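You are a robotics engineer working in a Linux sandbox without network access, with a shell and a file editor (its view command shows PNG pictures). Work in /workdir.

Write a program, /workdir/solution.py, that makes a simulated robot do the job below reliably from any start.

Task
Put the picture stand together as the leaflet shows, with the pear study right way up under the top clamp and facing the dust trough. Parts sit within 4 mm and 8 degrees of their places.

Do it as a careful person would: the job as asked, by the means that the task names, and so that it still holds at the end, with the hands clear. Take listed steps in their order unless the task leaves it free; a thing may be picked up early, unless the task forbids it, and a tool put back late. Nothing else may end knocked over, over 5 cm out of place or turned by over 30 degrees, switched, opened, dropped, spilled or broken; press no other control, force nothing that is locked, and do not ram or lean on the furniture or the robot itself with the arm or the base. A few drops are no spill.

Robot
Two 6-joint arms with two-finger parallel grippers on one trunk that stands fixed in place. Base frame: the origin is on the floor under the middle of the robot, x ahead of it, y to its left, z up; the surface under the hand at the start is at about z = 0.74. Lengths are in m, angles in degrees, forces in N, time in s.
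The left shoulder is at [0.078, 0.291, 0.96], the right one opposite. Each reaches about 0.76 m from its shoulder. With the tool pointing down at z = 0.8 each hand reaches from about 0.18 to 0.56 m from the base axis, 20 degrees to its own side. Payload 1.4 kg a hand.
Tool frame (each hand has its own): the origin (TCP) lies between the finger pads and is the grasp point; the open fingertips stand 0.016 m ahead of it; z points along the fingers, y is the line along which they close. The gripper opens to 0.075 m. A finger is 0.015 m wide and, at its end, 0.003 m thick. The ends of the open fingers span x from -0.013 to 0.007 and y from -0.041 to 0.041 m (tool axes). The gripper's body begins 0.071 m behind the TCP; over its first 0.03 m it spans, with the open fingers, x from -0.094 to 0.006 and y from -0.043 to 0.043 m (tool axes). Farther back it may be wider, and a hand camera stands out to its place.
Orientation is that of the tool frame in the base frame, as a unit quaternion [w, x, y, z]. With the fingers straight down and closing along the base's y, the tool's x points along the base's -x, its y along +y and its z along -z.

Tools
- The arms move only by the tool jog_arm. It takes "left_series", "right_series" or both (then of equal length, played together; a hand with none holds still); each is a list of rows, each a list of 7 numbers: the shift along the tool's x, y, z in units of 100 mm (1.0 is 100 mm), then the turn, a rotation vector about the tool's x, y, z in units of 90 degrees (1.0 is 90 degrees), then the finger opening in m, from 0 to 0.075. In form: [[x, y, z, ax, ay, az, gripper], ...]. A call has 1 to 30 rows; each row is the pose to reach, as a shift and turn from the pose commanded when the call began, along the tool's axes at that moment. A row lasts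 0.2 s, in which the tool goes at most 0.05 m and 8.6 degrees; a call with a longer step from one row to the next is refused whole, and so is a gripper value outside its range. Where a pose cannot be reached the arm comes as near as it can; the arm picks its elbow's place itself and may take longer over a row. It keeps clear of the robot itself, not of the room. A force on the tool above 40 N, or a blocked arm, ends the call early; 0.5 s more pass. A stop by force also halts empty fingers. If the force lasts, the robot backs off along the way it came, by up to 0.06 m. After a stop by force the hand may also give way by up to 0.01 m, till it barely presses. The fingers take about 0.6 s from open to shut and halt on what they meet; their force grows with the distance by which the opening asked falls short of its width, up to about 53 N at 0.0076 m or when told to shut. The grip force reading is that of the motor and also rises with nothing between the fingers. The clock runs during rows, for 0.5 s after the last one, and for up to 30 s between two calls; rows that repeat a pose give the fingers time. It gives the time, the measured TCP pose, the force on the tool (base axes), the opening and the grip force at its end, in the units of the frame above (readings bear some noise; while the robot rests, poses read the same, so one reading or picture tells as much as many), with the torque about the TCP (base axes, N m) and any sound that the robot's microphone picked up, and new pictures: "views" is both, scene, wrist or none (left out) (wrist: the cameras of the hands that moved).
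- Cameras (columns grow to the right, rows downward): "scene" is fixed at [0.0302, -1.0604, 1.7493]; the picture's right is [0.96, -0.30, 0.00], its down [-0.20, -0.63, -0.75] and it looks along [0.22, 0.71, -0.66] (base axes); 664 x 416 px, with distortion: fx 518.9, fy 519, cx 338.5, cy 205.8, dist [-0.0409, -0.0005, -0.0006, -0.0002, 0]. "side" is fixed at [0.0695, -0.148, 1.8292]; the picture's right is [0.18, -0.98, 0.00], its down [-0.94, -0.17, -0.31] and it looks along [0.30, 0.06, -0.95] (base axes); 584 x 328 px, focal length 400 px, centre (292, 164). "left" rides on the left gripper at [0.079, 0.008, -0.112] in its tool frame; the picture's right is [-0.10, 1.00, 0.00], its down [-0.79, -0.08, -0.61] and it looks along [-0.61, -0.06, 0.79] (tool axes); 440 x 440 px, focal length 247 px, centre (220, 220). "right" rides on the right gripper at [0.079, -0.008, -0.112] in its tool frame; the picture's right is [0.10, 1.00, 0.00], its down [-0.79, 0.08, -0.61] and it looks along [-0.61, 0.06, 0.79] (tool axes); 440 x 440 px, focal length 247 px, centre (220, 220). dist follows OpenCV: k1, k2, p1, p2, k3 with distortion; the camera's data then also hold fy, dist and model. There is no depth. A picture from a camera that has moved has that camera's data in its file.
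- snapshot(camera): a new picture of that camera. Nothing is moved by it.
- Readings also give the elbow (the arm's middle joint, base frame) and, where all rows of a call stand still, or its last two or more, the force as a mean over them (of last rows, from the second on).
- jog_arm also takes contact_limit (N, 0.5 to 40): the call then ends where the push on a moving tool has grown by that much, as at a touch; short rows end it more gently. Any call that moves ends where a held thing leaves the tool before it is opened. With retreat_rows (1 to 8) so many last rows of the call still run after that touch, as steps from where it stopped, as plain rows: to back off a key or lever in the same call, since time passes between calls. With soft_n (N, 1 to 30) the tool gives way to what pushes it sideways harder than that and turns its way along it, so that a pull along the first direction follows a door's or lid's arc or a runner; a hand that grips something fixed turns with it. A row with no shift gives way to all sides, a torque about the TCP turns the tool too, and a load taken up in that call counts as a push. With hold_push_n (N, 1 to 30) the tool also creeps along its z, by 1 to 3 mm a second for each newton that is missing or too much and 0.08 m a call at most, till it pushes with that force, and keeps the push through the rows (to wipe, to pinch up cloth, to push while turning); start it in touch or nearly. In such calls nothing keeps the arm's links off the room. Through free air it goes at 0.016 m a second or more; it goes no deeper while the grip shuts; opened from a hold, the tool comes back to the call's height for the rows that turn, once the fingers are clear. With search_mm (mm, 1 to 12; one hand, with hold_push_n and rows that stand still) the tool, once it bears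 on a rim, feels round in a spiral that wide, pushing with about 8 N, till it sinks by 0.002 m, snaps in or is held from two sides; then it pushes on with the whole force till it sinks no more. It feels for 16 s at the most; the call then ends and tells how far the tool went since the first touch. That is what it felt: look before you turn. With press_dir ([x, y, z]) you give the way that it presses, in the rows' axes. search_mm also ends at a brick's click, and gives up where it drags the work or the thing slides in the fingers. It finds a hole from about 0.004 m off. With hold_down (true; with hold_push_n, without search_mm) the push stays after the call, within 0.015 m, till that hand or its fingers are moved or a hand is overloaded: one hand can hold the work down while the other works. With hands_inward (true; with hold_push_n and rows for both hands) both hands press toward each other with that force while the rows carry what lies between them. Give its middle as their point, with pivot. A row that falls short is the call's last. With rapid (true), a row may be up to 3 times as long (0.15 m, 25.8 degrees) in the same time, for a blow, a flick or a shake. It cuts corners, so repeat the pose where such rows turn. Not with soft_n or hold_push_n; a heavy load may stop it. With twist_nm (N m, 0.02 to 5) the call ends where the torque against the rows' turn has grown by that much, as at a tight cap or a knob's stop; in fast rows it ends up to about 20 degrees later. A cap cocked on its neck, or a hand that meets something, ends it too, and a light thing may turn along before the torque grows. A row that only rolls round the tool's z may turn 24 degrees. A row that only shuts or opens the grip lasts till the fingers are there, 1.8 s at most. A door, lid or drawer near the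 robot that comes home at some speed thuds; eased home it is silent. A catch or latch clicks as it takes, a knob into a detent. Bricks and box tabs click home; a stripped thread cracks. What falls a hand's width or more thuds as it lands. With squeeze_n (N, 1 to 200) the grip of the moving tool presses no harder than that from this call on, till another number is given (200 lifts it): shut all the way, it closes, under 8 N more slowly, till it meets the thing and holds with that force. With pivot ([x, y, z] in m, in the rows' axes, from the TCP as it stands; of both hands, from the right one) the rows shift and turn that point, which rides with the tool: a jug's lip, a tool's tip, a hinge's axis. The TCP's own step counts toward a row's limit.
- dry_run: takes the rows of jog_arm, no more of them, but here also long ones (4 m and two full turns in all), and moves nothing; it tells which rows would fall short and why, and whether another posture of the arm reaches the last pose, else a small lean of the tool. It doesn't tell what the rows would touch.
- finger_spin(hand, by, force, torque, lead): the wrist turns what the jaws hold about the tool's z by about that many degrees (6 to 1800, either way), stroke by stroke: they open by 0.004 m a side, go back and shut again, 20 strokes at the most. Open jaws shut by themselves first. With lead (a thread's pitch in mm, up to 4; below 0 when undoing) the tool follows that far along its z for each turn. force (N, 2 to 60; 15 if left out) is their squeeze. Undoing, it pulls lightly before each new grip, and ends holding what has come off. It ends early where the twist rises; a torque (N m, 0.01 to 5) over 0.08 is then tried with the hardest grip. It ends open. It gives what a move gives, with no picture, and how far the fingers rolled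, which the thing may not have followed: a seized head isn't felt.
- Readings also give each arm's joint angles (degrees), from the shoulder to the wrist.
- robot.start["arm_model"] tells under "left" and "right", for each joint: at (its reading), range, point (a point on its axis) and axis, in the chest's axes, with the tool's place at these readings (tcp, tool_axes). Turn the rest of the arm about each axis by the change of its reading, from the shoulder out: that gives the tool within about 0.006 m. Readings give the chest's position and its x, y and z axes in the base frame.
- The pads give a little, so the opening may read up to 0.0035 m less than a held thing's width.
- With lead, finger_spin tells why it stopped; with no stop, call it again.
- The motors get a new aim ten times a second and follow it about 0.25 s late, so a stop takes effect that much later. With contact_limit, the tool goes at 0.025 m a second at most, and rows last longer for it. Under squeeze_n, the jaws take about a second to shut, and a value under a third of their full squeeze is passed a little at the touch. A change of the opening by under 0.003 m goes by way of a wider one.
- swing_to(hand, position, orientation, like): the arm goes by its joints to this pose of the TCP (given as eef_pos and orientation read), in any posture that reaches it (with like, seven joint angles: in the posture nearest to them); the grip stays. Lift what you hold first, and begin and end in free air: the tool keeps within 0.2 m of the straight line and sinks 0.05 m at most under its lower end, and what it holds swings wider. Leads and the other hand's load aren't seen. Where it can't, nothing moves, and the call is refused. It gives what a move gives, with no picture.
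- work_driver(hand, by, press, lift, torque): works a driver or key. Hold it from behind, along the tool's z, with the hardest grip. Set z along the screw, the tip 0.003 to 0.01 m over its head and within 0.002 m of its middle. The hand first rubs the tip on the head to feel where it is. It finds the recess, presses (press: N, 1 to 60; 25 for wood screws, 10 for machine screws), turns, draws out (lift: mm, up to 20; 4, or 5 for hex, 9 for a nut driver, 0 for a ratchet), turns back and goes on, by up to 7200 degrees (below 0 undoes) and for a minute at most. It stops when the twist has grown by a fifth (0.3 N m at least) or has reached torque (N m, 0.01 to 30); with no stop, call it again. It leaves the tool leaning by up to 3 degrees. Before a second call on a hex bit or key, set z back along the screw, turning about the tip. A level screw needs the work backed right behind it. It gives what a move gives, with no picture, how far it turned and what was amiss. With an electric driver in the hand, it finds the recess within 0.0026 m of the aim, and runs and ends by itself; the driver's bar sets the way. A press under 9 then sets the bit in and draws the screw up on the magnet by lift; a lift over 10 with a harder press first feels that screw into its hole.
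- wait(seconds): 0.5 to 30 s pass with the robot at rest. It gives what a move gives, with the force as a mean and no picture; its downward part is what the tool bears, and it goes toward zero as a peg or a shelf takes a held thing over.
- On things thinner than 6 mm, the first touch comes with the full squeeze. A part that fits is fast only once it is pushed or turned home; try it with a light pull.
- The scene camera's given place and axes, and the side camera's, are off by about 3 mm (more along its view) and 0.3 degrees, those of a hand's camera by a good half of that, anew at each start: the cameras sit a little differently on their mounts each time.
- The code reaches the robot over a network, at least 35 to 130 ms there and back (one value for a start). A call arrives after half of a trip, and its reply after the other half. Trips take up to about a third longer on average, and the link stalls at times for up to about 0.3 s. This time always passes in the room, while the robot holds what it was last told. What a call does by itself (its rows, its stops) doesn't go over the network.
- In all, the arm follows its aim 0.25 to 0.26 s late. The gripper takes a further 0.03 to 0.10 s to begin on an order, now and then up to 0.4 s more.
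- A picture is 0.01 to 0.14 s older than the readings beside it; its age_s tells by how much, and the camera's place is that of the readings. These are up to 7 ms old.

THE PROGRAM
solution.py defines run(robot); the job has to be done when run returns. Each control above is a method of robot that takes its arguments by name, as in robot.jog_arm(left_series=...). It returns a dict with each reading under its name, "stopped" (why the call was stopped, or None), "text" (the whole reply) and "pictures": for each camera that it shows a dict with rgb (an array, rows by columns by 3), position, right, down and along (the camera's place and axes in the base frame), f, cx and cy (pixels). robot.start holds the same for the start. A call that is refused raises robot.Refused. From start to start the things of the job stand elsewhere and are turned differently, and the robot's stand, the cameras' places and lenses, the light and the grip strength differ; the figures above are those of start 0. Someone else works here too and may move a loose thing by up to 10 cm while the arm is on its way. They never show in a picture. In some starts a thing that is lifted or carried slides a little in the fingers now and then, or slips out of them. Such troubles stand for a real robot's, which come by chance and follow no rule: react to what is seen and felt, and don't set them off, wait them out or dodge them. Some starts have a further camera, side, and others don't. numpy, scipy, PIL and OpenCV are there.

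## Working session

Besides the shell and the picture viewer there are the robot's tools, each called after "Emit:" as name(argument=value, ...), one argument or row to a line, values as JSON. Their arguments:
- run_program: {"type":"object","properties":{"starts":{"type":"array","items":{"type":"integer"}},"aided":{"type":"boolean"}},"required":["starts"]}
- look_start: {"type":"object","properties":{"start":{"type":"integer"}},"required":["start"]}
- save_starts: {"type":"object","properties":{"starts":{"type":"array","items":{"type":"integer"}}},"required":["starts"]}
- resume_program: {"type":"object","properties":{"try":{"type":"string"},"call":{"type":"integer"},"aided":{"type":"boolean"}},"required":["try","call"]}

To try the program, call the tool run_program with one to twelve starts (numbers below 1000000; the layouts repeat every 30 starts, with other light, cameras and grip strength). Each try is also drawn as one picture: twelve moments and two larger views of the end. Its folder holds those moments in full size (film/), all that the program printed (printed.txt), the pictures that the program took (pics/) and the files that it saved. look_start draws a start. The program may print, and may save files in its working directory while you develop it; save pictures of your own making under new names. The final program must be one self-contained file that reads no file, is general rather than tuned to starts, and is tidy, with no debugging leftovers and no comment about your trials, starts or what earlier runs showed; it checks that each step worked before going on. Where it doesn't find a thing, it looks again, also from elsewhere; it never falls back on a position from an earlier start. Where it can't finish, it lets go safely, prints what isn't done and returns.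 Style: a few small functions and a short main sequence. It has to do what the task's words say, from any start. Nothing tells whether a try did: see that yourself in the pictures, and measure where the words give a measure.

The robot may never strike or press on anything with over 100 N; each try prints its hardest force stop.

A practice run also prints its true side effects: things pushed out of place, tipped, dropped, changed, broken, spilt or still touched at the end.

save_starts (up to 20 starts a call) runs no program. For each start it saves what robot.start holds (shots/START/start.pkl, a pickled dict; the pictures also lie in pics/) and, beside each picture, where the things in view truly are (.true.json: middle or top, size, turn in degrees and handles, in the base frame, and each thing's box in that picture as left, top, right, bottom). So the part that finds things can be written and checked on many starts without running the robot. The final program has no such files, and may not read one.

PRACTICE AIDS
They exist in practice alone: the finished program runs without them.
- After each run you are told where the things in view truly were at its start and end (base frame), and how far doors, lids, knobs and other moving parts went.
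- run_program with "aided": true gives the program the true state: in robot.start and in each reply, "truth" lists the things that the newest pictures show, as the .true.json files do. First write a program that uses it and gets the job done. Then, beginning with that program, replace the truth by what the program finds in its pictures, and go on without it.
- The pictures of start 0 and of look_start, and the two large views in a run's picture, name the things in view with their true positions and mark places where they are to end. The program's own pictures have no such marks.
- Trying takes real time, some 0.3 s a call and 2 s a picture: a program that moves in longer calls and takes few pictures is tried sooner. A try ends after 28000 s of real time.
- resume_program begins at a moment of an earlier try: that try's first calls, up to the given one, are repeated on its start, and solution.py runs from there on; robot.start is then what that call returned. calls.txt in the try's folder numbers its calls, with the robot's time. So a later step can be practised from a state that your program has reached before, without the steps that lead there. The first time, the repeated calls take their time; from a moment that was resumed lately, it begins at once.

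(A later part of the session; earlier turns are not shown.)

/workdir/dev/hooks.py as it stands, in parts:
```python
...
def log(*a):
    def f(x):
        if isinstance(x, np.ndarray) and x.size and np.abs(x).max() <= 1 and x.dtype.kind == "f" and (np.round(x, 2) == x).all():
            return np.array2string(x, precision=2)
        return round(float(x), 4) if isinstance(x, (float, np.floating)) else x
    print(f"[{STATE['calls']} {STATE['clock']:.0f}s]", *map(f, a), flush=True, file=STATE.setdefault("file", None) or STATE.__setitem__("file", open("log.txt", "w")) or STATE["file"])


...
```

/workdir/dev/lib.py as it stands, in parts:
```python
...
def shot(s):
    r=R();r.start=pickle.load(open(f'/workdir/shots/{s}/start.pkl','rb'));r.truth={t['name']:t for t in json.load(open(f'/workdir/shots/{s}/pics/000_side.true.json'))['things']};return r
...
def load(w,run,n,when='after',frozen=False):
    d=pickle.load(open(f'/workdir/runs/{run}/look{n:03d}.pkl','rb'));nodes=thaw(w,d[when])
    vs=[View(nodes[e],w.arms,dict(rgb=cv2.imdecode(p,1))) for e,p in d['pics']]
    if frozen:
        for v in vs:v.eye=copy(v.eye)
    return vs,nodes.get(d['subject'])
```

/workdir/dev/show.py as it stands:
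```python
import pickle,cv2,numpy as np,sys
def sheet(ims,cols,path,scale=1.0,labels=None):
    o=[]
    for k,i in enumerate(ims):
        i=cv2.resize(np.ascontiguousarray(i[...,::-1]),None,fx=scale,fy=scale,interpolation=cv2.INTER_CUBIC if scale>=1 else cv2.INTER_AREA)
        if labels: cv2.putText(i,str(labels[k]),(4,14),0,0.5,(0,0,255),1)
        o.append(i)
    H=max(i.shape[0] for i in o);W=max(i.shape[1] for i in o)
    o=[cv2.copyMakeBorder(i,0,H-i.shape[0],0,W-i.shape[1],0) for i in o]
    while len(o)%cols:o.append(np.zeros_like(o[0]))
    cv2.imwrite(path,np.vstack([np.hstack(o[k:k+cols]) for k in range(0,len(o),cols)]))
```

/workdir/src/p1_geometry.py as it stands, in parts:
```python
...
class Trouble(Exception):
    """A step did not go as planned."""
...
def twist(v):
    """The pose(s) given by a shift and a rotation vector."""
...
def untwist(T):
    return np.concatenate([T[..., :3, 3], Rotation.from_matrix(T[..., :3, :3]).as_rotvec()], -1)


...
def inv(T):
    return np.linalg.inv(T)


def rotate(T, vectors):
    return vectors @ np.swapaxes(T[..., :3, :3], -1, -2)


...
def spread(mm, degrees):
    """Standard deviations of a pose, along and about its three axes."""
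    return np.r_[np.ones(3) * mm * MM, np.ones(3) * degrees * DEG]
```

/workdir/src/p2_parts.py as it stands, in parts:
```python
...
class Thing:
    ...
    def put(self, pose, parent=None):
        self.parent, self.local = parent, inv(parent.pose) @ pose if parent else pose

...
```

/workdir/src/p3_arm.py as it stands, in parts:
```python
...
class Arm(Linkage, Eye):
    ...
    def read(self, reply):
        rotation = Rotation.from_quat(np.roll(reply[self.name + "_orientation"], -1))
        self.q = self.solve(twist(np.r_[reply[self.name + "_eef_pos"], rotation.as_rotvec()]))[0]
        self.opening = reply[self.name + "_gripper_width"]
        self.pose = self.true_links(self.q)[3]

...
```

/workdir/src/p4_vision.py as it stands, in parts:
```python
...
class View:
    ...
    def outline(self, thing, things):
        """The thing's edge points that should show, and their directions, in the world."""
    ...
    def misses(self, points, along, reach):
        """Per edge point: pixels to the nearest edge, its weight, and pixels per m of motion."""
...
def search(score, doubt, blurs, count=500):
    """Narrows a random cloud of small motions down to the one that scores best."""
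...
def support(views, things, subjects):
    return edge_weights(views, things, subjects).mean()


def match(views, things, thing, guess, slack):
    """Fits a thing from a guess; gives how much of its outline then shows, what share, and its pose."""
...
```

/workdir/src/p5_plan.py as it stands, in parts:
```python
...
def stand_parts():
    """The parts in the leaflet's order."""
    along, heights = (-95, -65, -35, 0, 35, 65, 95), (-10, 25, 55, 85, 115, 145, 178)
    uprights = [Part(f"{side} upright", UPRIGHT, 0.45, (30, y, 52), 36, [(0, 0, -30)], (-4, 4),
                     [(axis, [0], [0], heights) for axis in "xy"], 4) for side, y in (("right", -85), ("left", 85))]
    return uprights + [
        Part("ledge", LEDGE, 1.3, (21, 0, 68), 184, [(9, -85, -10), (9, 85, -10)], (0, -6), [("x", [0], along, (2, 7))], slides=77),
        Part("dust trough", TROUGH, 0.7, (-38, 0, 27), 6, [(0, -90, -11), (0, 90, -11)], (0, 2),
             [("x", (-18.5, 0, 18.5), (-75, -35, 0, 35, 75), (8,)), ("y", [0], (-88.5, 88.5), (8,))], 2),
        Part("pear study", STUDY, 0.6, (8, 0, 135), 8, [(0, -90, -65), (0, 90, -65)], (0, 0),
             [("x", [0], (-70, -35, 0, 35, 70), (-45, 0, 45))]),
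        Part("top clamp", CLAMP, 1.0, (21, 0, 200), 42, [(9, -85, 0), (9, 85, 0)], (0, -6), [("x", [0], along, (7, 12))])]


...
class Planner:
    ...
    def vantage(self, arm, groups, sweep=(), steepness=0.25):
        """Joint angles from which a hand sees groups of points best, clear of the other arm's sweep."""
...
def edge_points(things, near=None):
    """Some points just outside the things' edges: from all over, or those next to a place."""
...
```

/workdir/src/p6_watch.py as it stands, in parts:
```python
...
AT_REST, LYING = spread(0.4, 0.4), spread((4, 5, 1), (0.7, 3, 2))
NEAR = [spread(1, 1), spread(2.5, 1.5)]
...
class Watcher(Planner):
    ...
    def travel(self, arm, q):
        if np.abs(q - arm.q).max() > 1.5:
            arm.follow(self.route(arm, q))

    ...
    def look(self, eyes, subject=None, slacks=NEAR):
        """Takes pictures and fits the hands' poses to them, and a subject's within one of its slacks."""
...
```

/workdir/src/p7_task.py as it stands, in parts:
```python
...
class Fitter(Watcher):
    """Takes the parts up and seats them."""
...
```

```bash
cd /workdir && cat src/p7*.py dev/hooks.py build.py dev/x2.py
```

```text
# ---------------------------------------------------------------- putting together

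class Fitter(Watcher):
    """Takes the parts up and seats them."""

    def move(self, arm, pose):
        self.travel(arm, arm.reach(pose)[0])

    def sees(self, eyes, part, slacks=NEAR):
        return support(self.look(eyes, part, slacks), self.things, [part]) > 0.45

    def grasp(self, arm, part, grasp):
        """Closes a hand on a part, after a last look at it from close by."""
        arm.set_grip(part.width(grasp) + FINGER_ROOM)
        self.move(arm, part.pose @ grasp @ slide(Z, -STAND_OFF))
        if not self.sees([arm], part):
            raise Trouble(f"the {part.name} is not where it was")
        arm.settle(part.pose @ grasp @ slide(Z, -0.025), 3 * MM)
        arm.settle(part.pose @ grasp, 2 * MM)
        log("grasp error", untwist(inv(part.pose @ grasp) @ arm.pose) / spread(1, 1))  # DEV
        arm.set_grip(0)
        log("closed", arm.opening, untwist(inv(part.pose @ grasp) @ arm.pose) / spread(1, 1))  # DEV
        if not -2 * MM < arm.opening - part.width(grasp) < 3 * MM:
            raise Trouble(f"the fingers missed the {part.name}")
        part.put(part.pose, arm)
        part.grasp = grasp
        self.square(part)
        arm.load = part.weight * Z, apply(part.local, part.shape.bounds).mean(0)
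        arm.relax()

    @staticmethod
    def square(part):
        """Takes a held part to lie flat between the pads."""
        part.local = twist(untwist(part.local @ part.grasp) * [1, 0, 1, 0, 1, 0]) @ inv(part.grasp)

    def check_hold(self, part):
        self.square(part)
        seen = self.sees(self.arms, part, IN_HAND)
        log("in hand", untwist(part.local @ part.grasp) / spread(1, 1), part.parent.opening)  # DEV
        if not seen:
            raise Trouble(f"the {part.name} has slipped")

    def let_go(self, arm):
        arm.relax()
        arm.grip, arm.load = min(arm.opening + FINGER_ROOM, WIDE_OPEN), NO_LOAD
        arm.relax()
        arm.glide(arm.pose @ slide(Z, -0.025))

    def pick(self, part):
        arm, grasp = self.plan_pick(part)
        self.travel(self.other(arm), PARKED)
        self.grasp(arm, part, grasp)
        arm.glide(slide(Z, 0.05) @ arm.pose, 0.008)

    def hand_over(self, part):
        giver, (meeting, grasp) = part.parent, self.plan_handover(part)
        self.move(giver, meeting @ inv(part.local))
        self.grasp(self.other(giver), part, grasp)
        self.let_go(giver)
        self.travel(giver, PARKED)

    def seat(self, part, pose):
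        return min(self.foot.pose @ part.seats, key=lambda seat: apart(seat, pose)[1])

    def misfit(self, part):
        """Where the part's tips are, as seen from where they first meet the stand."""
        return apply(part.pose, part.tips) - apply(slide(Z, part.depth) @ self.seat(part, part.pose), part.tips)

    def tools(self, part, offsets, slants=0):
        """Tool poses that hold a part's tips at offsets from where they meet the stand, more or less aslant."""
        tip = shift(part.tips.mean(0))
        moves = twist(np.concatenate(np.broadcast_arrays(offsets, np.multiply.outer(slants, part.slant)), -1))
        return slide(Z, part.depth) @ self.seat(part, part.pose) @ tip @ moves @ inv(part.local @ tip)

    def line_up(self, part, release):
        """Brings a part over its seat, and the other hand to where it can watch."""
        arm, watcher = part.parent, self.other(part.parent)
        self.move(arm, slide(Z, part.depth + 3 * HOVER) @ self.seat(part, release) @ inv(part.local))
        others = [thing for thing in self.things if thing is not part]
        groups = [edge_points([part]), np.vstack([edge_points(others, tip) for tip in apply(part.pose, part.tips)])]
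        sweep = np.linspace(arm.q, arm.reach(release @ inv(part.local))[0], 3)
        self.travel(watcher, self.vantage(watcher, groups, sweep))
        self.check_hold(part)

    def feel_in(self, part):
        """Sets a part down aslant beside its place, wags it across till it drops in, and rights it."""
        arm, aside = part.parent, -3 * MM * np.array([1, bool(part.slant[0]), 0])
        arm.settle(self.tools(part, aside + HOVER * Z, 1), points=apply(part.local, part.tips))
        log("before look", self.misfit(part).ravel() / MM)  # DEV
        self.check_hold(part)
        log("after look", self.misfit(part).ravel() / MM)  # DEV
        arm.settle(self.tools(part, aside + 5 * MM * Z, 1), points=apply(part.local, part.tips))
        arm.glide(self.tools(part, aside - MM * Z, 1), 2 * MM)
        log("touch", self.misfit(part).ravel() / MM)  # DEV
        t = np.linspace(0, 1, 25)[:, None]
        self.rub(part, aside * (1 - 2 * t) + 3 * MM * Y * np.sin(6 * np.pi * t) - MM * Z, 1)
        log("swept", self.misfit(part).ravel() / MM)  # DEV
        t, sunk = t[::2], max(-self.misfit(part)[:, 2].mean(), MM)
        self.rub(part, -aside * (1 - t) + MM * Y * np.sin(4 * np.pi * t) - np.minimum(sunk + t * min(2 * sunk, 0.01), part.depth) * Z, 1 - t[:, 0])
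        log("righted", self.misfit(part).ravel() / MM)  # DEV

    def rub(self, part, offsets, slants=0, press=2):
        """Moves a part's tips through offsets, pressing them down (N) and pushing them along."""
        push = press * (rotate(part.pose, 0.5 * unit(np.gradient(offsets, axis=0) * (X + Y))) - Z)
        path = part.parent.reach(self.tools(part, offsets, slants))[0]
        part.parent.follow(path, push, apply(part.local, part.tips).mean(0))

    def enter(self, part):
        for _ in range(5):
            self.feel_in(part)
            self.check_hold(part)
            log("seen", self.misfit(part).ravel() / MM, untwist(inv(self.seat(part, part.pose)) @ part.pose)[3:] / DEG)  # DEV
            sunk = -self.misfit(part)[:, 2]
            if sunk.mean() > min(0.45 * part.depth, 5 * MM) and sunk.min() > 0.4 * sunk.mean():
                return
            part.parent.glide(slide(Z, 0.015) @ part.parent.pose, 5 * MM)
        raise Trouble(f"the {part.name} does not go in")

    def lower(self, part, short):
        """Lowers a part that has entered, in stages, easing off where it binds."""
        arm, bottom = part.parent, short - part.depth
        for _ in range(10):
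            height = max(self.misfit(part)[:, 2].mean() - 0.025, bottom)
            arm.glide(self.tools(part, height * Z), 4 * MM, push=-Z * (height == -part.depth), at=apply(part.local, part.tips).mean(0))
            log("down", self.misfit(part).ravel() / MM, "wanted", round(height / MM))  # DEV
            if self.misfit(part)[:, 2].max() > height + 7 * MM:
                arm.relax()
                self.check_hold(part)
            elif height == bottom:
                return

    def place(self, part, release):
        arm, watcher = part.parent, self.other(part.parent)
        short = round((release - self.seat(part, release))[2, 3], 3)
        self.line_up(part, release)
        self.enter(part)
        self.lower(part, short)
        part.put(self.seat(part, release), self.foot)
        self.let_go(arm)
        self.travel(watcher, self.vantage(watcher, [edge_points([part])]))
        if not self.sees(self.arms, part):
            part.local = None
            return
        log("seated", untwist(inv(self.seat(part, part.pose)) @ part.pose) / spread(1, 1), "foot", untwist(self.foot.local) / spread(1, 1))  # DEV
        if not self.seated(part):
            raise Trouble("not seated")
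        part.put(self.seat(part, release), self.foot)

    def seated(self, part):
        return part.parent is self.foot and part.local is not None and (apart(self.seat(part, part.pose), part.pose) < np.array([3 * MM, 4])).all()

    def step(self, part):
        """Does what comes next for a part."""
        if part.local is None:
            return self.find()
        if not part.held:
            return self.pick(part)
        costs, releases = self.placing_costs(part.parent, part, inv(part.local)[None])
        log("placing cost", costs.min())  # DEV
        if costs.min() > 12:
            return self.hand_over(part)
        self.place(part, releases[costs.argmin()])

    def fit(self, part):
        for _ in range(5):
            if self.seated(part):
                return
            self.step(part)
        raise Trouble(f"the {part.name} could not be seated")


def run(robot):
    fitter = Fitter(robot)
    fitter.survey()
    for part in fitter.parts:
        fitter.fit(part)


# ================================================================ development hooks
import pickle, time, traceback, os, sys, types
from copy import deepcopy
np.set_printoptions(precision=1, suppress=True, linewidth=220, floatmode="fixed")
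STATE = dict(n=0, calls=0, clock=0.0, pics=[], t0=time.time(), cpu0=time.process_time())


def log(*a):
    def f(x):
        if isinstance(x, np.ndarray) and x.size and np.abs(x).max() <= 1 and x.dtype.kind == "f" and (np.round(x, 2) == x).all():
            return np.array2string(x, precision=2)
        return round(float(x), 4) if isinstance(x, (float, np.floating)) else x
    print(f"[{STATE['calls']} {STATE['clock']:.0f}s]", *map(f, a), flush=True, file=STATE.setdefault("file", None) or STATE.__setitem__("file", open("log.txt", "w")) or STATE["file"])


def describe(g):
    return 'pad%s z%s x%s' % (((g @ slide(Z, PAD))[:3, 3] * 1000).round().astype(int).tolist(), g[:3, 2].round(2).tolist(), g[:3, 0].round(2).tolist())


def overlay(view, things, subject=None, scale=2):
    im = cv2.resize(view.rgb.clip(0, 255).astype(np.uint8), None, fx=scale, fy=scale, interpolation=cv2.INTER_CUBIC)
    for t in things:
        P, _ = view.outline(t, things)
        for u in view.eye.pixels(apply(inv(view.eye.camera), P)):
            cv2.circle(im, (((u + .5) * scale - .5) * 16).round().astype(int).tolist(), 12, (255, 0, 0) if t is subject else (0, 255, 0), -1, cv2.LINE_AA, 4)
    return im


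def freeze(w):
    plain = lambda o: {k: deepcopy(v) for k, v in o.__dict__.items() if k not in ("robot", "shape", "parent", "grasps")}
    nodes = w.arms + [w.scene, w.board, w.foot] + w.parts
    return {n.name: (plain(n), getattr(getattr(n, "parent", None), "name", None)) for n in nodes}


def thaw(w, state, keys=None):
    nodes = {n.name: n for n in w.arms + [w.scene, w.board, w.foot] + w.parts}
    for name, (d, parent) in state.items():
        if isinstance(nodes[name], Thing):
            nodes[name].local, nodes[name].parent, nodes[name].grasp = d["local"], nodes.get(parent), d.get("grasp")
        else:
            nodes[name].__dict__.update(deepcopy(d))


def keep(w, views, subject=None):
    STATE["n"] += 1
    ims = [overlay(v, w.things, subject) for v in views]
    H = max(i.shape[0] for i in ims)
    im = np.hstack([cv2.copyMakeBorder(i, 0, H - i.shape[0], 0, 0, 0) for i in ims])
    cv2.imwrite(f"look{STATE['n']:03d}.jpg", im[..., ::-1], [cv2.IMWRITE_JPEG_QUALITY, 85])
    pics = [(v.eye.name, cv2.imencode(".png", v.rgb.clip(0, 255).round().astype(np.uint8))[1]) for v in views]
    pickle.dump(dict(before=STATE.get("before"), after=freeze(w), pics=pics, subject=subject and subject.name), open(f"look{STATE['n']:03d}.pkl", "wb"))
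    log("look", STATE["n"], [v.eye.name for v in views], subject and subject.local is not None and (subject.name, [round(float(support([v], w.things, [subject])), 2) for v in views]))


class Logged:
    def __init__(self, robot):
        self.robot, self.start = robot, pickle.loads(RESUME[2]) if RESUME else robot.start

    def __getattr__(self, name):
        def call(**kw):
            r = getattr(self.robot, name)(**kw)
            STATE["calls"] += 1
            STATE["clock"] = r.get("clock", STATE["clock"])
            STATE["reply"] = r
            if r.get("stopped"):
                log("STOPPED", r["stopped"])
            for line in r["text"].splitlines():
                if any(k in line.lower() for k in ("sound", "heard", "thud", "click")):
                    log("SOUND", line[:200])
            return r
        return call


_send = Arm.send
def send(self, aims, **o):
    try:
        _send(self, aims, **o)
    finally:
        r = STATE["reply"]
        STATE.setdefault("moves", []).append((STATE["calls"], self.name, self.solve(self.aim)[0], self.q.copy(), np.r_[r[self.name + "_ft_force"], r[self.name + "_wrist_torque"]], self.opening))
Arm.send = send

_photograph = Watcher.photograph
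def photograph(self, eyes):
    views = _photograph(self, eyes)
    STATE["before"] = freeze(self)
    return views
Watcher.photograph = photograph

_fit = Fitter.fit
def fit(self, part):
    if self.parts.index(part) <= LAST:
        return _fit(self, part)
Fitter.fit = fit

_step = Fitter.step
def step(self, part):
    log("=========", part.name, "state", STATE["calls"], "real", int(time.time() - STATE["t0"]))
    pickle.dump((STATE["calls"], freeze(self)), open(f"state{STATE['calls']}.pkl", "wb"))
    return _step(self, part)
Fitter.step = step

_survey = Watcher.survey
def survey(self):
    if not RESUME:
        return _survey(self)
    STATE["calls"], state = pickle.loads(RESUME[0])
    thaw(self, state)
Watcher.survey = survey

_run = run
def run(robot):
    try:
        _run(Logged(robot))
    except Exception:
        log(traceback.format_exc()[-1500:]); print('CRASH', traceback.format_exc()[-120:])
    log("end cpu", time.process_time() - STATE["cpu0"], "real", time.time() - STATE["t0"])
    pickle.dump(STATE.get("moves"), open("moves.pkl", "wb"))
#!/usr/bin/env python3
"""build.py final | dev [last_part] | resume RUNDIR part [last_part]"""
import sys,glob,pickle,os
src=''.join(open(f).read().rstrip('\n')+'\n\n\n' for f in sorted(glob.glob('/workdir/src/p*.py'))).rstrip('\n')+'\n'
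a=sys.argv[1:]
if a[0]=='final':
    src=''.join(l for l in src.splitlines(True) if not l.rstrip().endswith('# DEV'))
else:
    res=None;last=a[1] if len(a)>1 else 9
    if a[0]=='resume':
        b=open(f'/workdir/runs/{a[1]}/state{a[2]}.pkl','rb').read();st=pickle.load(open('/workdir/shots/%d/start.pkl'%(int(a[1].split('start')[1])%30),'rb'));[p.update(rgb=p['rgb'][:1,:1].copy()) for p in st['pictures'].values()];res=(b,int(a[2]),pickle.dumps(st));last=a[3] if len(a)>3 else 9
        print('resume at call',pickle.loads(b)[0])
    src+=f'\nRESUME, LAST = {res!r}, {last}\n'+open('/workdir/dev/hooks.py').read()+(open(os.environ['EXP']).read() if 'EXP' in os.environ else '')
compile(src,'solution.py','exec');open('/workdir/solution.py','w').write(src);print(len(src.splitlines()),'lines')

_line_up = Fitter.line_up
def line_up(self, part, release):
    _line_up(self, part, release)
    a = part.parent; q0 = a.reach(slide(Z, .02) @ a.pose)[0]; d = []
    per = a.lead(q0, Z, a.load[1]); up = np.sign(per) * (np.abs(per) > .1)
    a.follow([q0])
    for s in (1, -1, 1, -1):
        a.follow(q0 + s * up * np.r_[.4, .8, .8, .6, .4, .2, 0][:, None]); d.append(a.solve(a.aim)[0] - a.q)
    d = np.mean(d, 0); log("WEIGHT", part.name, round(d @ per / (per @ per), 2), d, per)
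Fitter.line_up = line_up
```

```bash
cd /workdir; ls runs; cat dev/l dev/v.py dev/lib.py
```

```text
003_start0
004_start29
005_start29
006_start29
007_start29
007_start8
007_start9
008_start8
009_start29
010_start29
011_start29
012_start0
012_start1
012_start11
012_start12
012_start13
012_start2
012_start23
012_start3
012_start4
012_start5
012_start6
012_start9
013_start10
013_start16
013_start29
013_start7
014_start10
014_start16
014_start29
014_start3
015_start16
#!/bin/bash
# l RUN from [to] : log without orient lines
awk -v a="$2" -v b="${3:-99999}" '{n=substr($1,2)+0; if(n>=a&&n<=b)print}' /workdir/runs/$1/log.txt | grep -vE "${X:-orient|match|before look}" | cut -c1-${W:-150}
"""v.py RUN n [n...] : contact sheet of looks"""
import sys,cv2,numpy as np
run=sys.argv[1];ims=[cv2.imread(f'/workdir/runs/{run}/look{int(n):03d}.jpg') for n in sys.argv[2:]]
W=max(i.shape[1] for i in ims);rows=[];row=[]
W=max(W,1760)
for i in ims:
    if sum(r.shape[1] for r in row)+i.shape[1]>W:rows.append(row);row=[]
    row.append(i)
rows.append(row)
pad=lambda i,h,w:cv2.copyMakeBorder(i,0,h-i.shape[0],0,w-i.shape[1],0)
rows=[np.hstack([pad(i,max(j.shape[0] for j in r),i.shape[1]) for i in r]) for r in rows]
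im=np.vstack([pad(r,r.shape[0],W)[:int(r.shape[0]*.8)] for r in rows]);k=min(1,1700/W,1300/im.shape[0])
cv2.imwrite('/workdir/pics/a.png',cv2.resize(im,None,fx=k,fy=k,interpolation=cv2.INTER_AREA))
import sys,pickle,json,glob,time,os;sys.path.insert(0,'/workdir/dev')
from show import sheet
for f in sorted(glob.glob('/workdir/src/p*.py')):exec(compile(open(f).read(),f,'exec'))
np.set_printoptions(precision=2,suppress=True,linewidth=200)
class R: pass
def shot(s):
    r=R();r.start=pickle.load(open(f'/workdir/shots/{s}/start.pkl','rb'));r.truth={t['name']:t for t in json.load(open(f'/workdir/shots/{s}/pics/000_side.true.json'))['things']};return r
def log(*a):print(*a)
def overlay(view,things,scale=2,shown=None):
    im=cv2.resize(view.rgb.clip(0,255).astype(np.uint8),None,fx=scale,fy=scale,interpolation=cv2.INTER_CUBIC)
    for t in shown or things:
        P,_=view.outline(t,things)
        for u in view.eye.pixels(apply(inv(view.eye.camera),P)):
            cv2.circle(im,(((u+.5)*scale-.5)*16).round().astype(int).tolist(),12,(255,0,0) if t.held else (0,255,0),-1,cv2.LINE_AA,4)
    return im
def describe(g):
    return 'pad%s z%s x%s'%(((g@slide(Z,PAD))[:3,3]*1000).round().astype(int).tolist(),g[:3,2].round(2).tolist(),g[:3,0].round(2).tolist())
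from copy import deepcopy
def thaw(w, state):
    nodes = {n.name: n for n in w.arms + [w.scene, w.board, w.foot] + w.parts}
    for name, (d, parent) in state.items():
        if isinstance(nodes[name], Thing): nodes[name].local, nodes[name].parent, nodes[name].grasp = d["local"], nodes.get(parent), d.get("grasp")
        else: nodes[name].__dict__.update(deepcopy(d))
    return nodes
def keep(*a):pass
def load(w,run,n,when='after',frozen=False):
    d=pickle.load(open(f'/workdir/runs/{run}/look{n:03d}.pkl','rb'));nodes=thaw(w,d[when])
    vs=[View(nodes[e],w.arms,dict(rgb=cv2.imdecode(p,1))) for e,p in d['pics']]
    if frozen:
        for v in vs:v.eye=copy(v.eye)
    return vs,nodes.get(d['subject'])
```

View /workdir/start0/pics/000_scene.png

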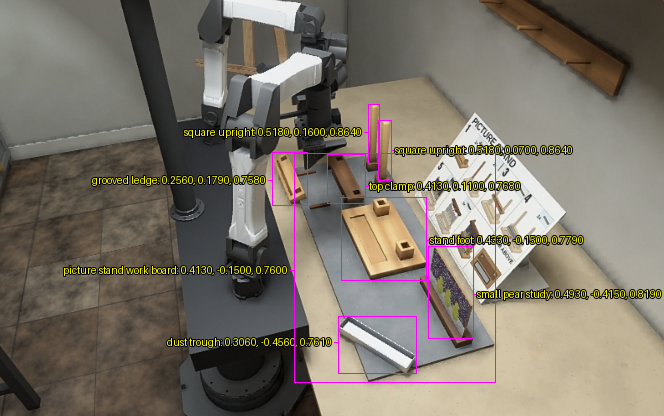

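```bash
cd /workdir && python3 - <<'E'
import re
p='src/p7_task.py';s=open(p).read()
a=s.index("        self.travel(watcher, self.vantage(watcher, [edge_points([part])]))\n");b=s.index("    def seated(self")
s=s[:a]+'''        self.travel(watcher, self.vantage(watcher, [edge_points([part])]))
        self.check_seat(part)

    def check_seat(self, part):
        """Looks whether a part that was let go is in its seat, or else where it has got to."""
        seat, views = part.pose, self.look(self.arms, part, [AT_REST])
        seated = support(views, self.things, [part])
        _, share, pose = max((match(views, self.things, part, seat, slack) for slack in NEAR * 2), key=first)
        log("seated", round(seated, 2), round(share, 2), untwist(inv(seat) @ pose) / spread(1, 1), "foot", untwist(self.foot.local) / spread(1, 1))  # DEV
        part.put(seat if seated > 0.8 * share else pose, self.foot)
        if max(seated, share) < 0.45:
            part.local = None
        if not self.seated(part):  # DEV
            raise Trouble("not seated")  # DEV

'''+s[b:]
open(p,'w').write(s)
p='src/p5_plan.py';s=open(p).read();s=s.replace('LEDGE, 1.3,','LEDGE, 1.5,');open(p,'w').write(s)
E
EXP=dev/x2.py ./build.py resume 014_start16 162
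```

```text
resume at call 162
1380 lines
```

Emit:
resume_program(
  try="014_start16",
  call=162,
  aided=true,
)

```text
start 16: the program ran to its end; ended at 486 s after 93 calls; force stops 0; side effects: none; picture: runs/016_start16/film.png
truly, at the start (base frame, m): square upright middle [0.518, 0.26, 0.864], turned -90.0 degrees; square upright middle [0.518, 0.17, 0.864], turned -90.0 degrees; grooved ledge middle [0.258, -0.029, 0.759], turned -82.0 degrees; small pear study middle [0.493, -0.315, 0.819], turned -90.0 degrees; top clamp middle [0.413, 0.21, 0.768], turned -90.0 degrees; dust trough middle [0.306, -0.33, 0.761], turned 74.0 degrees; stand foot middle [0.433, -0.05, 0.779], turned -90.0 degrees; picture stand work board middle [0.413, -0.05, 0.76], turned -90.0 degrees
truly, at the end (base frame, m): square upright middle [0.464, 0.034, 0.882], turned -90.0 degrees; square upright middle [0.463, -0.136, 0.882], turned -90.0 degrees; grooved ledge middle [0.454, -0.051, 0.818], turned -90.0 degrees; small pear study middle [0.441, -0.052, 0.883], turned -90.0 degrees; top clamp middle [0.467, 0.198, 0.762], turned -93.0 degrees; dust trough middle [0.395, -0.05, 0.776], turned 90.0 degrees; stand foot middle [0.433, -0.051, 0.779], turned -90.0 degrees; picture stand work board middle [0.413, -0.05, 0.76], turned -90.0 degrees
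CRASH n grasp
    raise Trouble(f"the {part.name} is not where it was")
<run_path>.Trouble: the top clamp is not where it was
```

```bash
cd /workdir && dev/l 016_start16 0 | head -120
```

```text
[162 0s] ========= dust trough state 162 real 122
[162 0s] plan_pick dust trough [(9.1, 'left', 'pad[18, -35, 8] z[-0.0, 0.71, -0.71] x[0.0, -0.71, -0.71]'), (3.2, 'right', 'pad[18, 0, 8] z[0.0, -0.26
[168 328s] look 1 ['right'] ('dust trough', [0.65])
[172 333s] grasp error [ 0.1  1.7  1.0 -0.3 -0.0  0.1]
[173 334s] closed 0.0021 [ 0.0  0.3  0.4  0.2 -0.1  0.1]
[175 338s] ========= dust trough state 175 real 146
[175 338s] placing cost 2.5829
[180 350s] look 2 ['left', 'right'] ('dust trough', [0.67, 0.67])
[180 350s] in hand [-0.9  1.3  0.6  0.1 -0.5 -0.2] 0.0021
[185 361s] WEIGHT dust trough 1.24 [-0.0 -0.3 -0.5 -0.1  0.0  0.4] [ 0.0 -0.3 -0.2 -0.2  0.0 -0.0]
[192 367s] look 3 ['left', 'right'] ('dust trough', [0.72, 0.47])
[192 367s] in hand [-0.9  2.0 -0.7  0.1  0.6  0.4] 0.0021
[192 367s] after look [ 3.6 -2.3  7.4  1.2 -2.2 11.4]
[194 371s] touch [3.4 0.7 1.5 2.9 0.7 0.6]
[195 377s] swept [-0.9 -1.7 -2.5 -2.2 -1.7 -2.0]
[196 380s] righted [ 0.1 -1.1 -4.0 -1.0 -1.1 -3.4]
[199 381s] look 4 ['left', 'right'] ('dust trough', [0.69, 0.67])
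[199 381s] in hand [-0.9  1.3  1.1  0.2 -0.3 -0.1] 0.0021
[199 381s] seen [ 0.2  1.0 -2.9  0.8  1.1 -5.8] [-0.9  0.4  0.2]
[200 383s] down [ 0.2  1.2 -3.5  0.7  1.2 -5.1] wanted -6
[207 391s] look 5 ['left', 'right'] ('dust trough', [0.67, 0.61])
[207 391s] seated 0.66 0.7 [ 1.1 -0.5  0.9 -0.6 -2.5  0.3] foot [21.0 -0.3 -0.8  0.1 -0.3 -0.2]
[207 391s] ========= pear study state 207 real 228
[207 391s] plan_pick pear study [(4.0, 'right', 'pad[0, 0, 45] z[-0.0, 0.5, -0.87] x[0.0, -0.87, -0.5]')]
[212 405s] look 6 ['right'] ('pear study', [0.7])
[214 408s] grasp error [-0.9  0.9  0.3  0.1 -0.0  0.1]
[215 410s] closed 0.0046 [-0.6 -1.8  0.4  0.6  0.1 -0.3]
[217 413s] ========= pear study state 217 real 246
[217 413s] placing cost 2.7828
[223 431s] look 7 ['left', 'right'] ('pear study', [0.78, 0.69])
[223 431s] in hand [-1.0  2.4  1.7  0.0 -0.1 -0.1] 0.0046
[228 442s] WEIGHT pear study 1.35 [-0.2 -0.6 -0.1 -0.3 -0.2 -0.0] [ 0.0 -0.3 -0.2 -0.2 -0.3  0.0]
[235 448s] look 8 ['left', 'right'] ('pear study', [0.81, 0.79])
[235 448s] in hand [-1.4  2.3  1.9  0.0 -0.1  0.0] 0.0046
[235 448s] after look [-2.0 -0.6  8.6 -2.4 -0.6  8.6]
[237 451s] touch [-2.3  1.4  2.4 -1.7  1.4  3.3]
[238 457s] swept [-0.5  1.3 -3.9 -1.9  1.3 -4.4]
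[239 461s] righted [-1.5  1.1 -8.9 -1.7  1.1 -8.4]
[242 462s] look 9 ['left', 'right'] ('pear study', [0.74, 0.65])
[242 462s] in hand [-1.2  2.2  1.2 -0.0 -0.1 -0.0] 0.0046
[242 462s] seen [-0.4 -0.6 -8.2  0.1 -0.6 -8.3] [-0.1  0.2 -0.1]
[243 464s] down [-0.5 -0.8 -7.8  0.2 -0.8 -8.3] wanted -8
[249 469s] look 10 ['left', 'right'] ('pear study', [0.75, 0.77])
[249 469s] seated 0.8 0.81 [-0.0 -0.8 -1.1  0.0 -0.0 -0.2] foot [20.9 -0.6 -1.2  0.2  0.1 -0.2]
[249 469s] ========= top clamp state 249 real 305
[249 469s] plan_pick top clamp [(3.7, 'left', 'pad[0, 35, 12] z[0.0, -0.71, -0.71] x[-0.0, 0.71, -0.71]')]
[255 486s] look 11 ['left'] ('top clamp', [0.42])
[255 486s] Traceback (most recent call last):
  File "solution.py", line 1365, in run
    _run(Logged(robot))
    ~~~~^^^^^^^^^^^^^^^
  File "solution.py", line 1247, in run
    fitter.fit(part)
    ~~~~~~~~~~^^^^^^
  File "solution.py", line 1344, in fit
    return _fit(self, part)
  File "solution.py", line 1239, in fit
    self.step(part)
    ~~~~~~~~~^^^^^^
  File "solution.py", line 1351, in step
    return _step(self, part)
  File "solution.py", line 1228, in step
    return self.pick(part)
           ~~~~~~~~~^^^^^^
  File "solution.py", line 1117, in pick
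    self.grasp(arm, part, grasp)
    ~~~~~~~~~~^^^^^^^^^^^^^^^^^^
  File "solution.py", line 1082, in grasp
    raise Trouble(f"the {part.name} is not where it was")
<run_path>.Trouble: the top clamp is not where it was

[255 486s] end cpu 13.7327 real 318.2841
```

View /workdir/runs/016_start16/film.png

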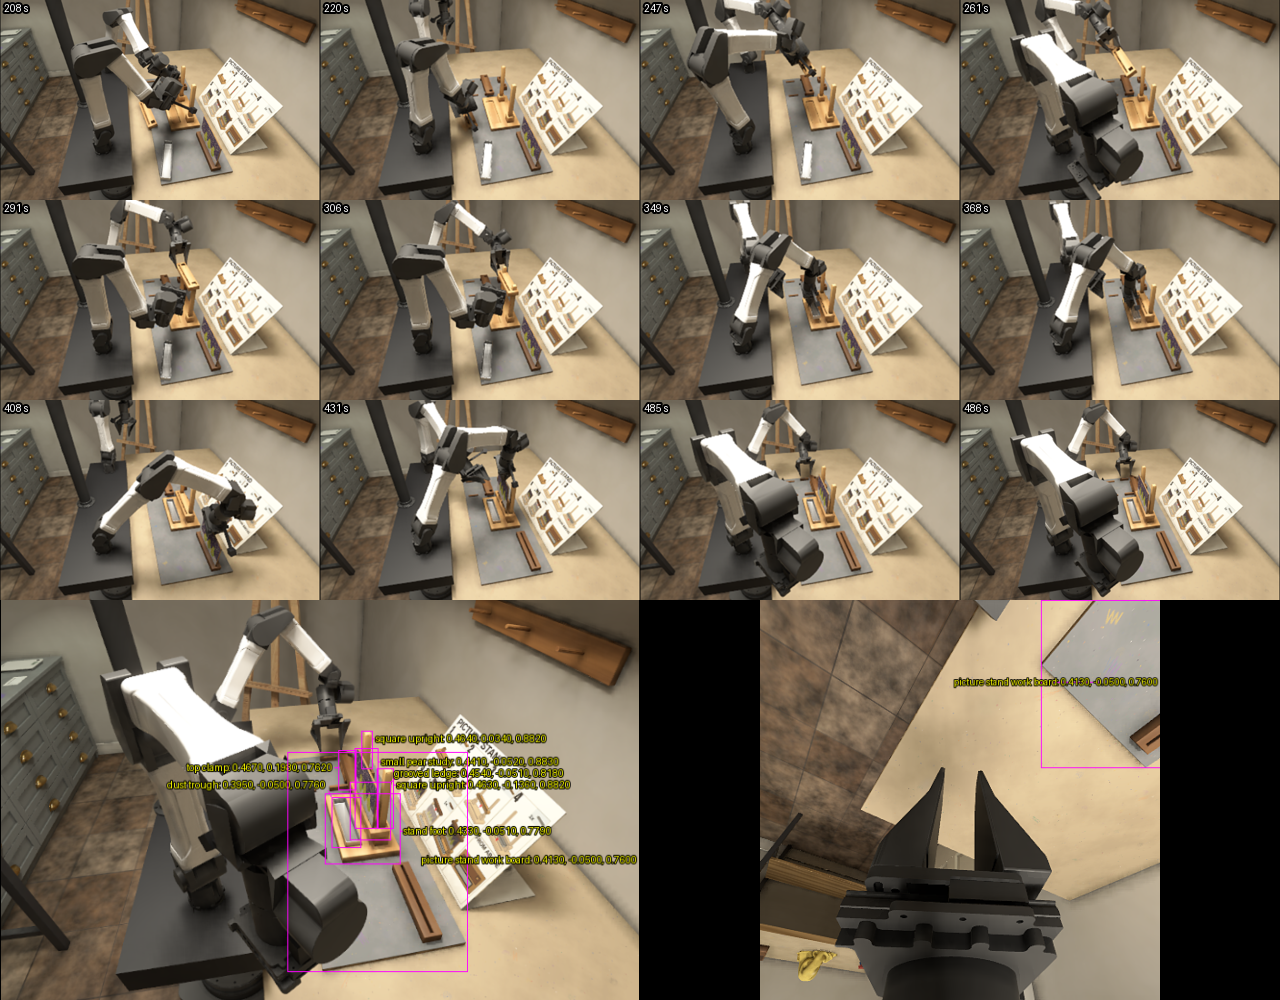

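```bash
cd /workdir && ./py dev/v.py 016_start16 10 11; X=zzz dev/l 016_start16 249 | head; tail -12 runs/016_start16/calls.txt | cut -c1-200
```

```text
[249 469s] orient left [0.79] [-0.3 -0.0 -0.2  0.0 -0.0  0.0]
[249 469s] orient right [0.64 0.65 0.65 0.64] [-0.0  0.3  0.5 -0.2 -0.1  0.0]
[249 469s] match [(96, 0.78)]
[249 469s] look 10 ['left', 'right'] ('pear study', [0.75, 0.77])
[249 469s] seated 0.8 0.81 [-0.0 -0.8 -1.1  0.0 -0.0 -0.2] foot [20.9 -0.6 -1.2  0.2  0.1 -0.2]
[249 469s] ========= top clamp state 249 real 305
[249 469s] plan_pick top clamp [(3.7, 'left', 'pad[0, 35, 12] z[0.0, -0.71, -0.71] x[-0.0, 0.71, -0.71]')]
[255 486s] orient left [0.70] [-3.0  2.1 -0.2 -0.5 -0.4  0.5]
[255 486s] match [(-5, 0.42), (-4, 0.42)]
[255 486s] look 11 ['left'] ('top clamp', [0.42])
244 464.9 s jog_arm
245 465.9 s jog_arm
246 467.3 s jog_arm
247 468.6 s wait
248 468.7 s snapshot
249 468.8 s snapshot
250 477.0 s jog_arm
251 479.4 s jog_arm
252 480.2 s jog_arm
253 484.9 s jog_arm
254 486.0 s wait
255 486.1 s snapshot
```

View /workdir/pics/a.png

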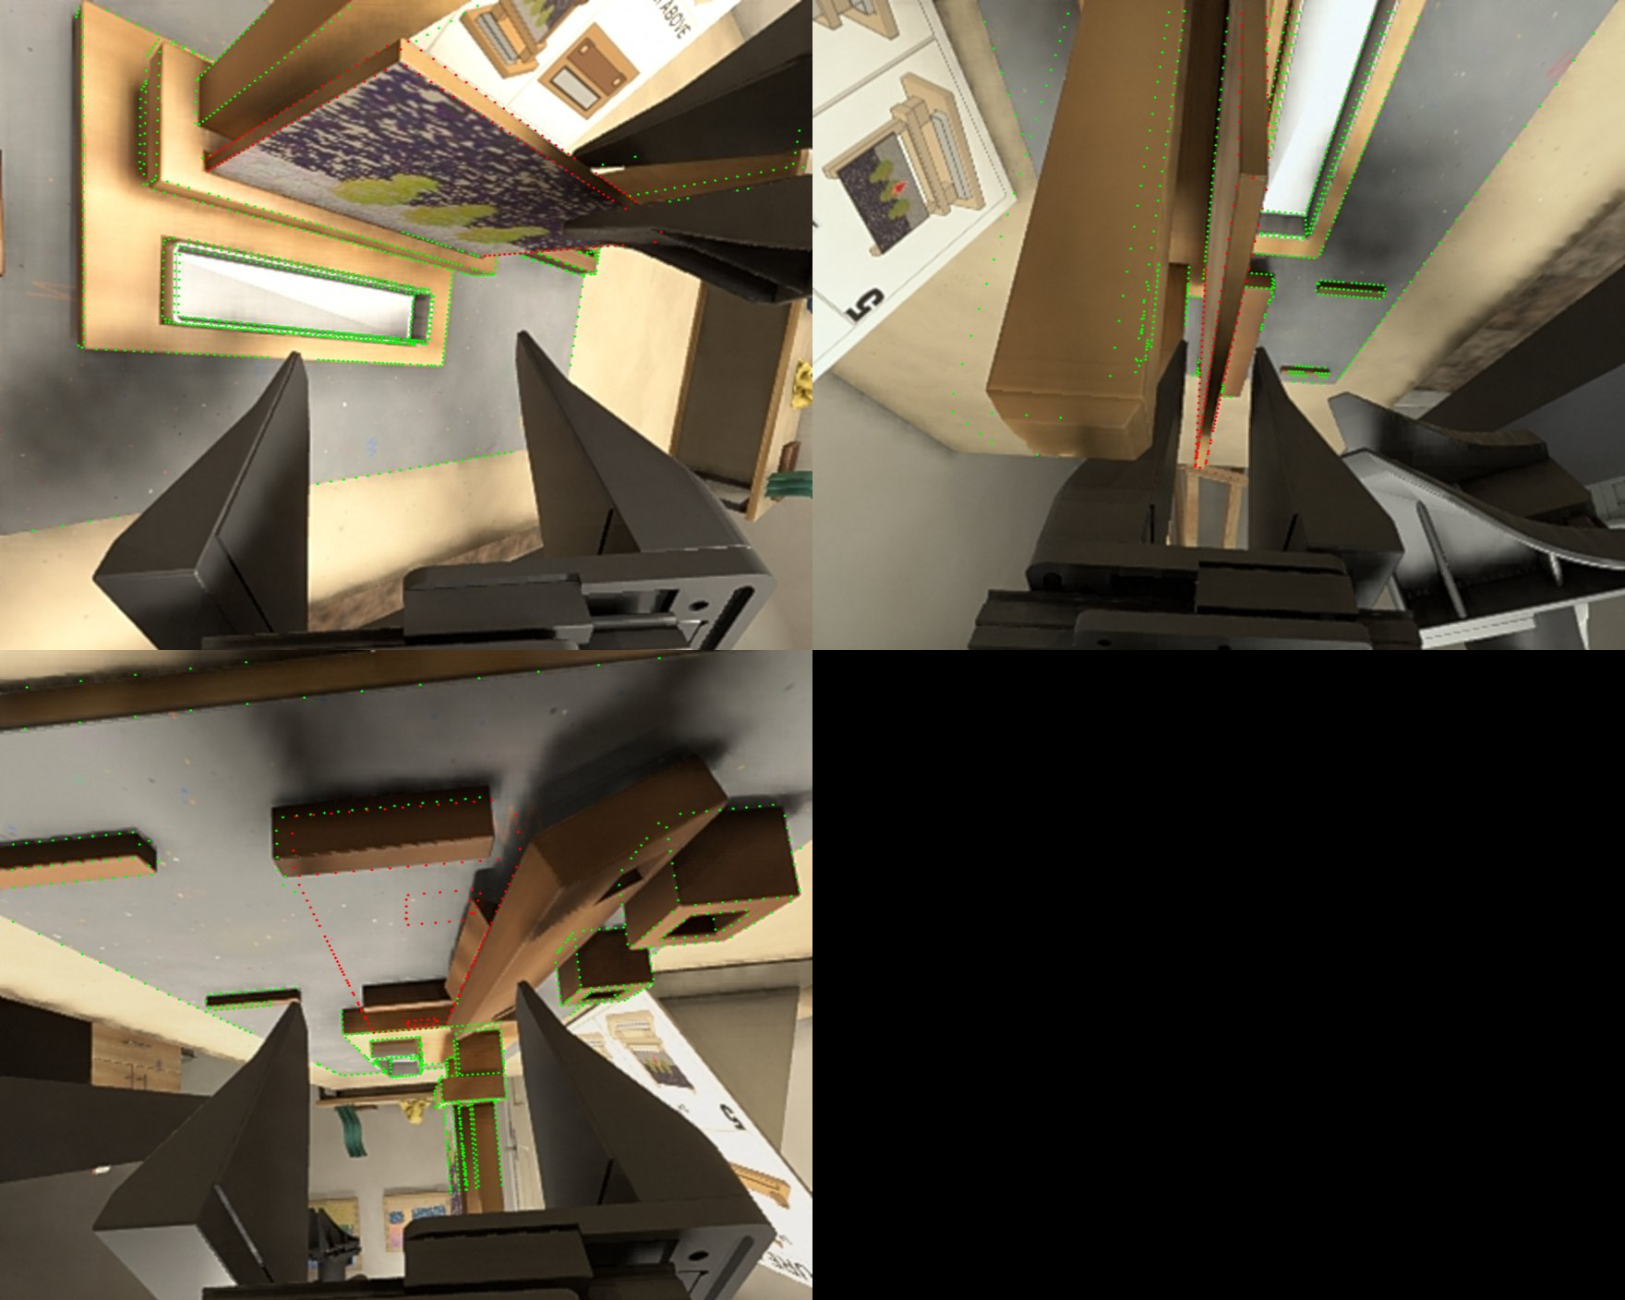

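```bash
cd /workdir
grep -hE "look [0-9]+ \['(left|right)'\] \(" runs/01[3-6]*/log.txt | awk '{print $(NF-1), $NF}' | tr -d "[]()'," | sort | awk '{a[$1]=a[$1]" "$2}END{for(k in a)print k,a[k]}'
cat > dev/t20.py <<'E'
from lib import *
import re
log=lambda *a:None
import lib; lib.log=log
rng=np.random.default_rng(1)
for run in ['014_start10','014_start16','014_start29','014_start3','016_start16']:
    w=Fitter(shot(int(run.split('start')[1])))
    for l in open(f'runs/{run}/log.txt'):
        m=re.search(r"look (\d+) \['(left|right)'\] \('(.*)'",l)
        if not m or 'upright' in m[3] or 'study' in m[3]: continue
        vs,p=load(w,run,int(m[1]))
        if p.held: continue
        T=p.pose;th=w.things;ok=match(vs,th,p,T,NEAR[0]);res=[]
        for k in range(24):
            a=rng.uniform(0,2*np.pi) if k>=8 else np.pi/2*(-1)**k;d=rng.uniform(.025,.08)
            G=T@twist([d*np.cos(a),d*np.sin(a),0,0,0,rng.normal(0,.02)])
            res.append(max(match(vs,th,p,G,s)[1] for s in NEAR))
        print(run,m[1],m[3],int(ok[0]),round(ok[1],2),'along',np.sort(res[:8]),'any',np.sort(res[8:])[-5:])
E
./py dev/t20.py
```

```text
ledge  0.6 0.67 0.71 0.73 0.74 0.75 0.78 0.82 0.82 0.84 0.86
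trough  0.65 0.65
upright  0.74 0.77 0.77 0.81 0.81 0.82 0.82 0.83 0.83 0.83 0.83 0.84 0.84 0.84 0.84 0.85
study  0.7
clamp  0.42
014_start10 17 ledge 87 0.74 along [0.47 0.47 0.5  0.51 0.6  0.62 0.63 0.65] any [0.29 0.36 0.4  0.42 0.63]
014_start16 17 ledge 70 0.72 along [0.44 0.45 0.45 0.45 0.52 0.53 0.53 0.53] any [0.37 0.43 0.49 0.5  0.51]
014_start16 23 dust trough 47 0.64 along [0.47 0.48 0.49 0.53 0.57 0.58 0.61 0.62] any [0.31 0.34 0.37 0.48 0.5 ]
014_start29 17 ledge 100 0.8 along [0.45 0.51 0.52 0.53 0.68 0.69 0.69 0.74] any [0.4  0.57 0.57 0.6  0.72]
014_start3 17 ledge 73 0.73 along [0.48 0.48 0.5  0.5  0.53 0.54 0.55 0.55] any [0.33 0.33 0.37 0.38 0.39]
014_start3 23 ledge 15 0.65 along [0.43 0.51 0.54 0.54 0.68 0.69 0.69 0.71] any [0.63 0.69 0.7  0.7  0.71]
016_start16 1 dust trough 54 0.65 along [0.49 0.51 0.53 0.54 0.57 0.63 0.63 0.63] any [0.3  0.3  0.38 0.55 0.61]
016_start16 11 top clamp 0 0.46 along [0.29 0.3  0.31 0.37 0.44 0.44 0.45 0.46] any [0.39 0.4  0.42 0.43 0.46]
```

```bash
cd /workdir && cat > dev/t20.py <<'E'
from lib import *
import re
rng=np.random.default_rng(1)
def byaxis(vs,th,p):
    W=[];A=[]
    for v in vs:
        P,al=v.outline(p,th)
        if len(P):W.append(v.misses(P,al,2.5)[1]);A.append(np.abs(rotate(inv(p.pose),al)).argmax(1))
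    if not W:return np.zeros(3),np.zeros(3)
    W=np.concatenate(W);A=np.concatenate(A)
    n=np.bincount(A,minlength=3);return (np.bincount(A,W,3)+5)/(n+10),n
for run in ['014_start10','014_start16','014_start29','014_start3','016_start16']:
    w=Fitter(shot(int(run.split('start')[1])))
    for l in open(f'runs/{run}/log.txt'):
        m=re.search(r"look (\d+) \['(left|right)'\] \('(.*)'",l)
        if not m or 'upright' in m[3] or 'study' in m[3]: continue
        vs,p=load(w,run,int(m[1]))
        if p.held: continue
        T=p.pose;th=w.things;ok=match(vs,th,p,T,NEAR[0]);res=[];b=byaxis(vs,th,p);gain=[]
        for k in range(20):
            a=rng.uniform(0,2*np.pi) if k>=8 else np.pi/2*(-1)**k;d=rng.uniform(.025,.08)
            G=T@twist([d*np.cos(a),d*np.sin(a),0,0,0,rng.normal(0,.02)])
            f=max((match(vs,th,p,G,s) for s in NEAR),key=first);p.put(f[2],p.parent);res.append(byaxis(vs,th,p)[0].min())
            g=max((match(vs,th,p,G,s) for s in [spread((5,40,1),(1,2,3))]*2),key=first);gain.append(int(g[0]-f[0]) if f[1]>.5 else 999)
        print(run,m[1],m[3],int(ok[0]),*b,'along',np.sort(res[:8])[-4:],'any',np.sort(res[8:])[-4:],np.sort(gain)[:5])
E
./py dev/t20.py
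```

```text
014_start10 17 ledge 87 [0.74 0.77 0.55] [ 35 237  18] along [0.26 0.27 0.28 0.31] any [0.23 0.28 0.3  0.32] [ 0  2  4  8 23]
014_start16 17 ledge 69 [0.68 0.77 0.62] [ 57 172  20] along [0.29 0.29 0.3  0.33] any [0.25 0.26 0.28 0.37] [15 16 49 49 55]
014_start16 23 dust trough 46 [0.67 0.67 0.55] [ 16 207   8] along [0.31 0.37 0.47 0.51] any [0.22 0.26 0.3  0.33] [-2  0  1  2 30]
014_start29 17 ledge 100 [0.67 0.87 0.55] [ 41 216  17] along [0.36 0.36 0.39 0.42] any [0.3  0.3  0.38 0.42] [ 0  7 22 34 69]
014_start3 17 ledge 73 [0.76 0.76 0.65] [ 46 178  20] along [0.25 0.27 0.28 0.38] any [0.27 0.29 0.32 0.32] [11 16 28 44 47]
014_start3 23 ledge 16 [0.62 0.84 0.65] [30 25 10] along [0.49 0.49 0.5  0.5 ] any [0.44 0.44 0.49 0.49] [-17 -16 -16 -10  -6]
016_start16 1 dust trough 50 [0.62 0.69 0.51] [ 15 213   8] along [0.31 0.34 0.44 0.48] any [0.33 0.43 0.44 0.48] [-2  0  0  1  3]
016_start16 11 top clamp 0 [0.62 0.44 0.36] [56 72 11] along [0.35 0.36 0.4  0.4 ] any [0.33 0.34 0.39 0.43] [999 999 999 999 999]
```

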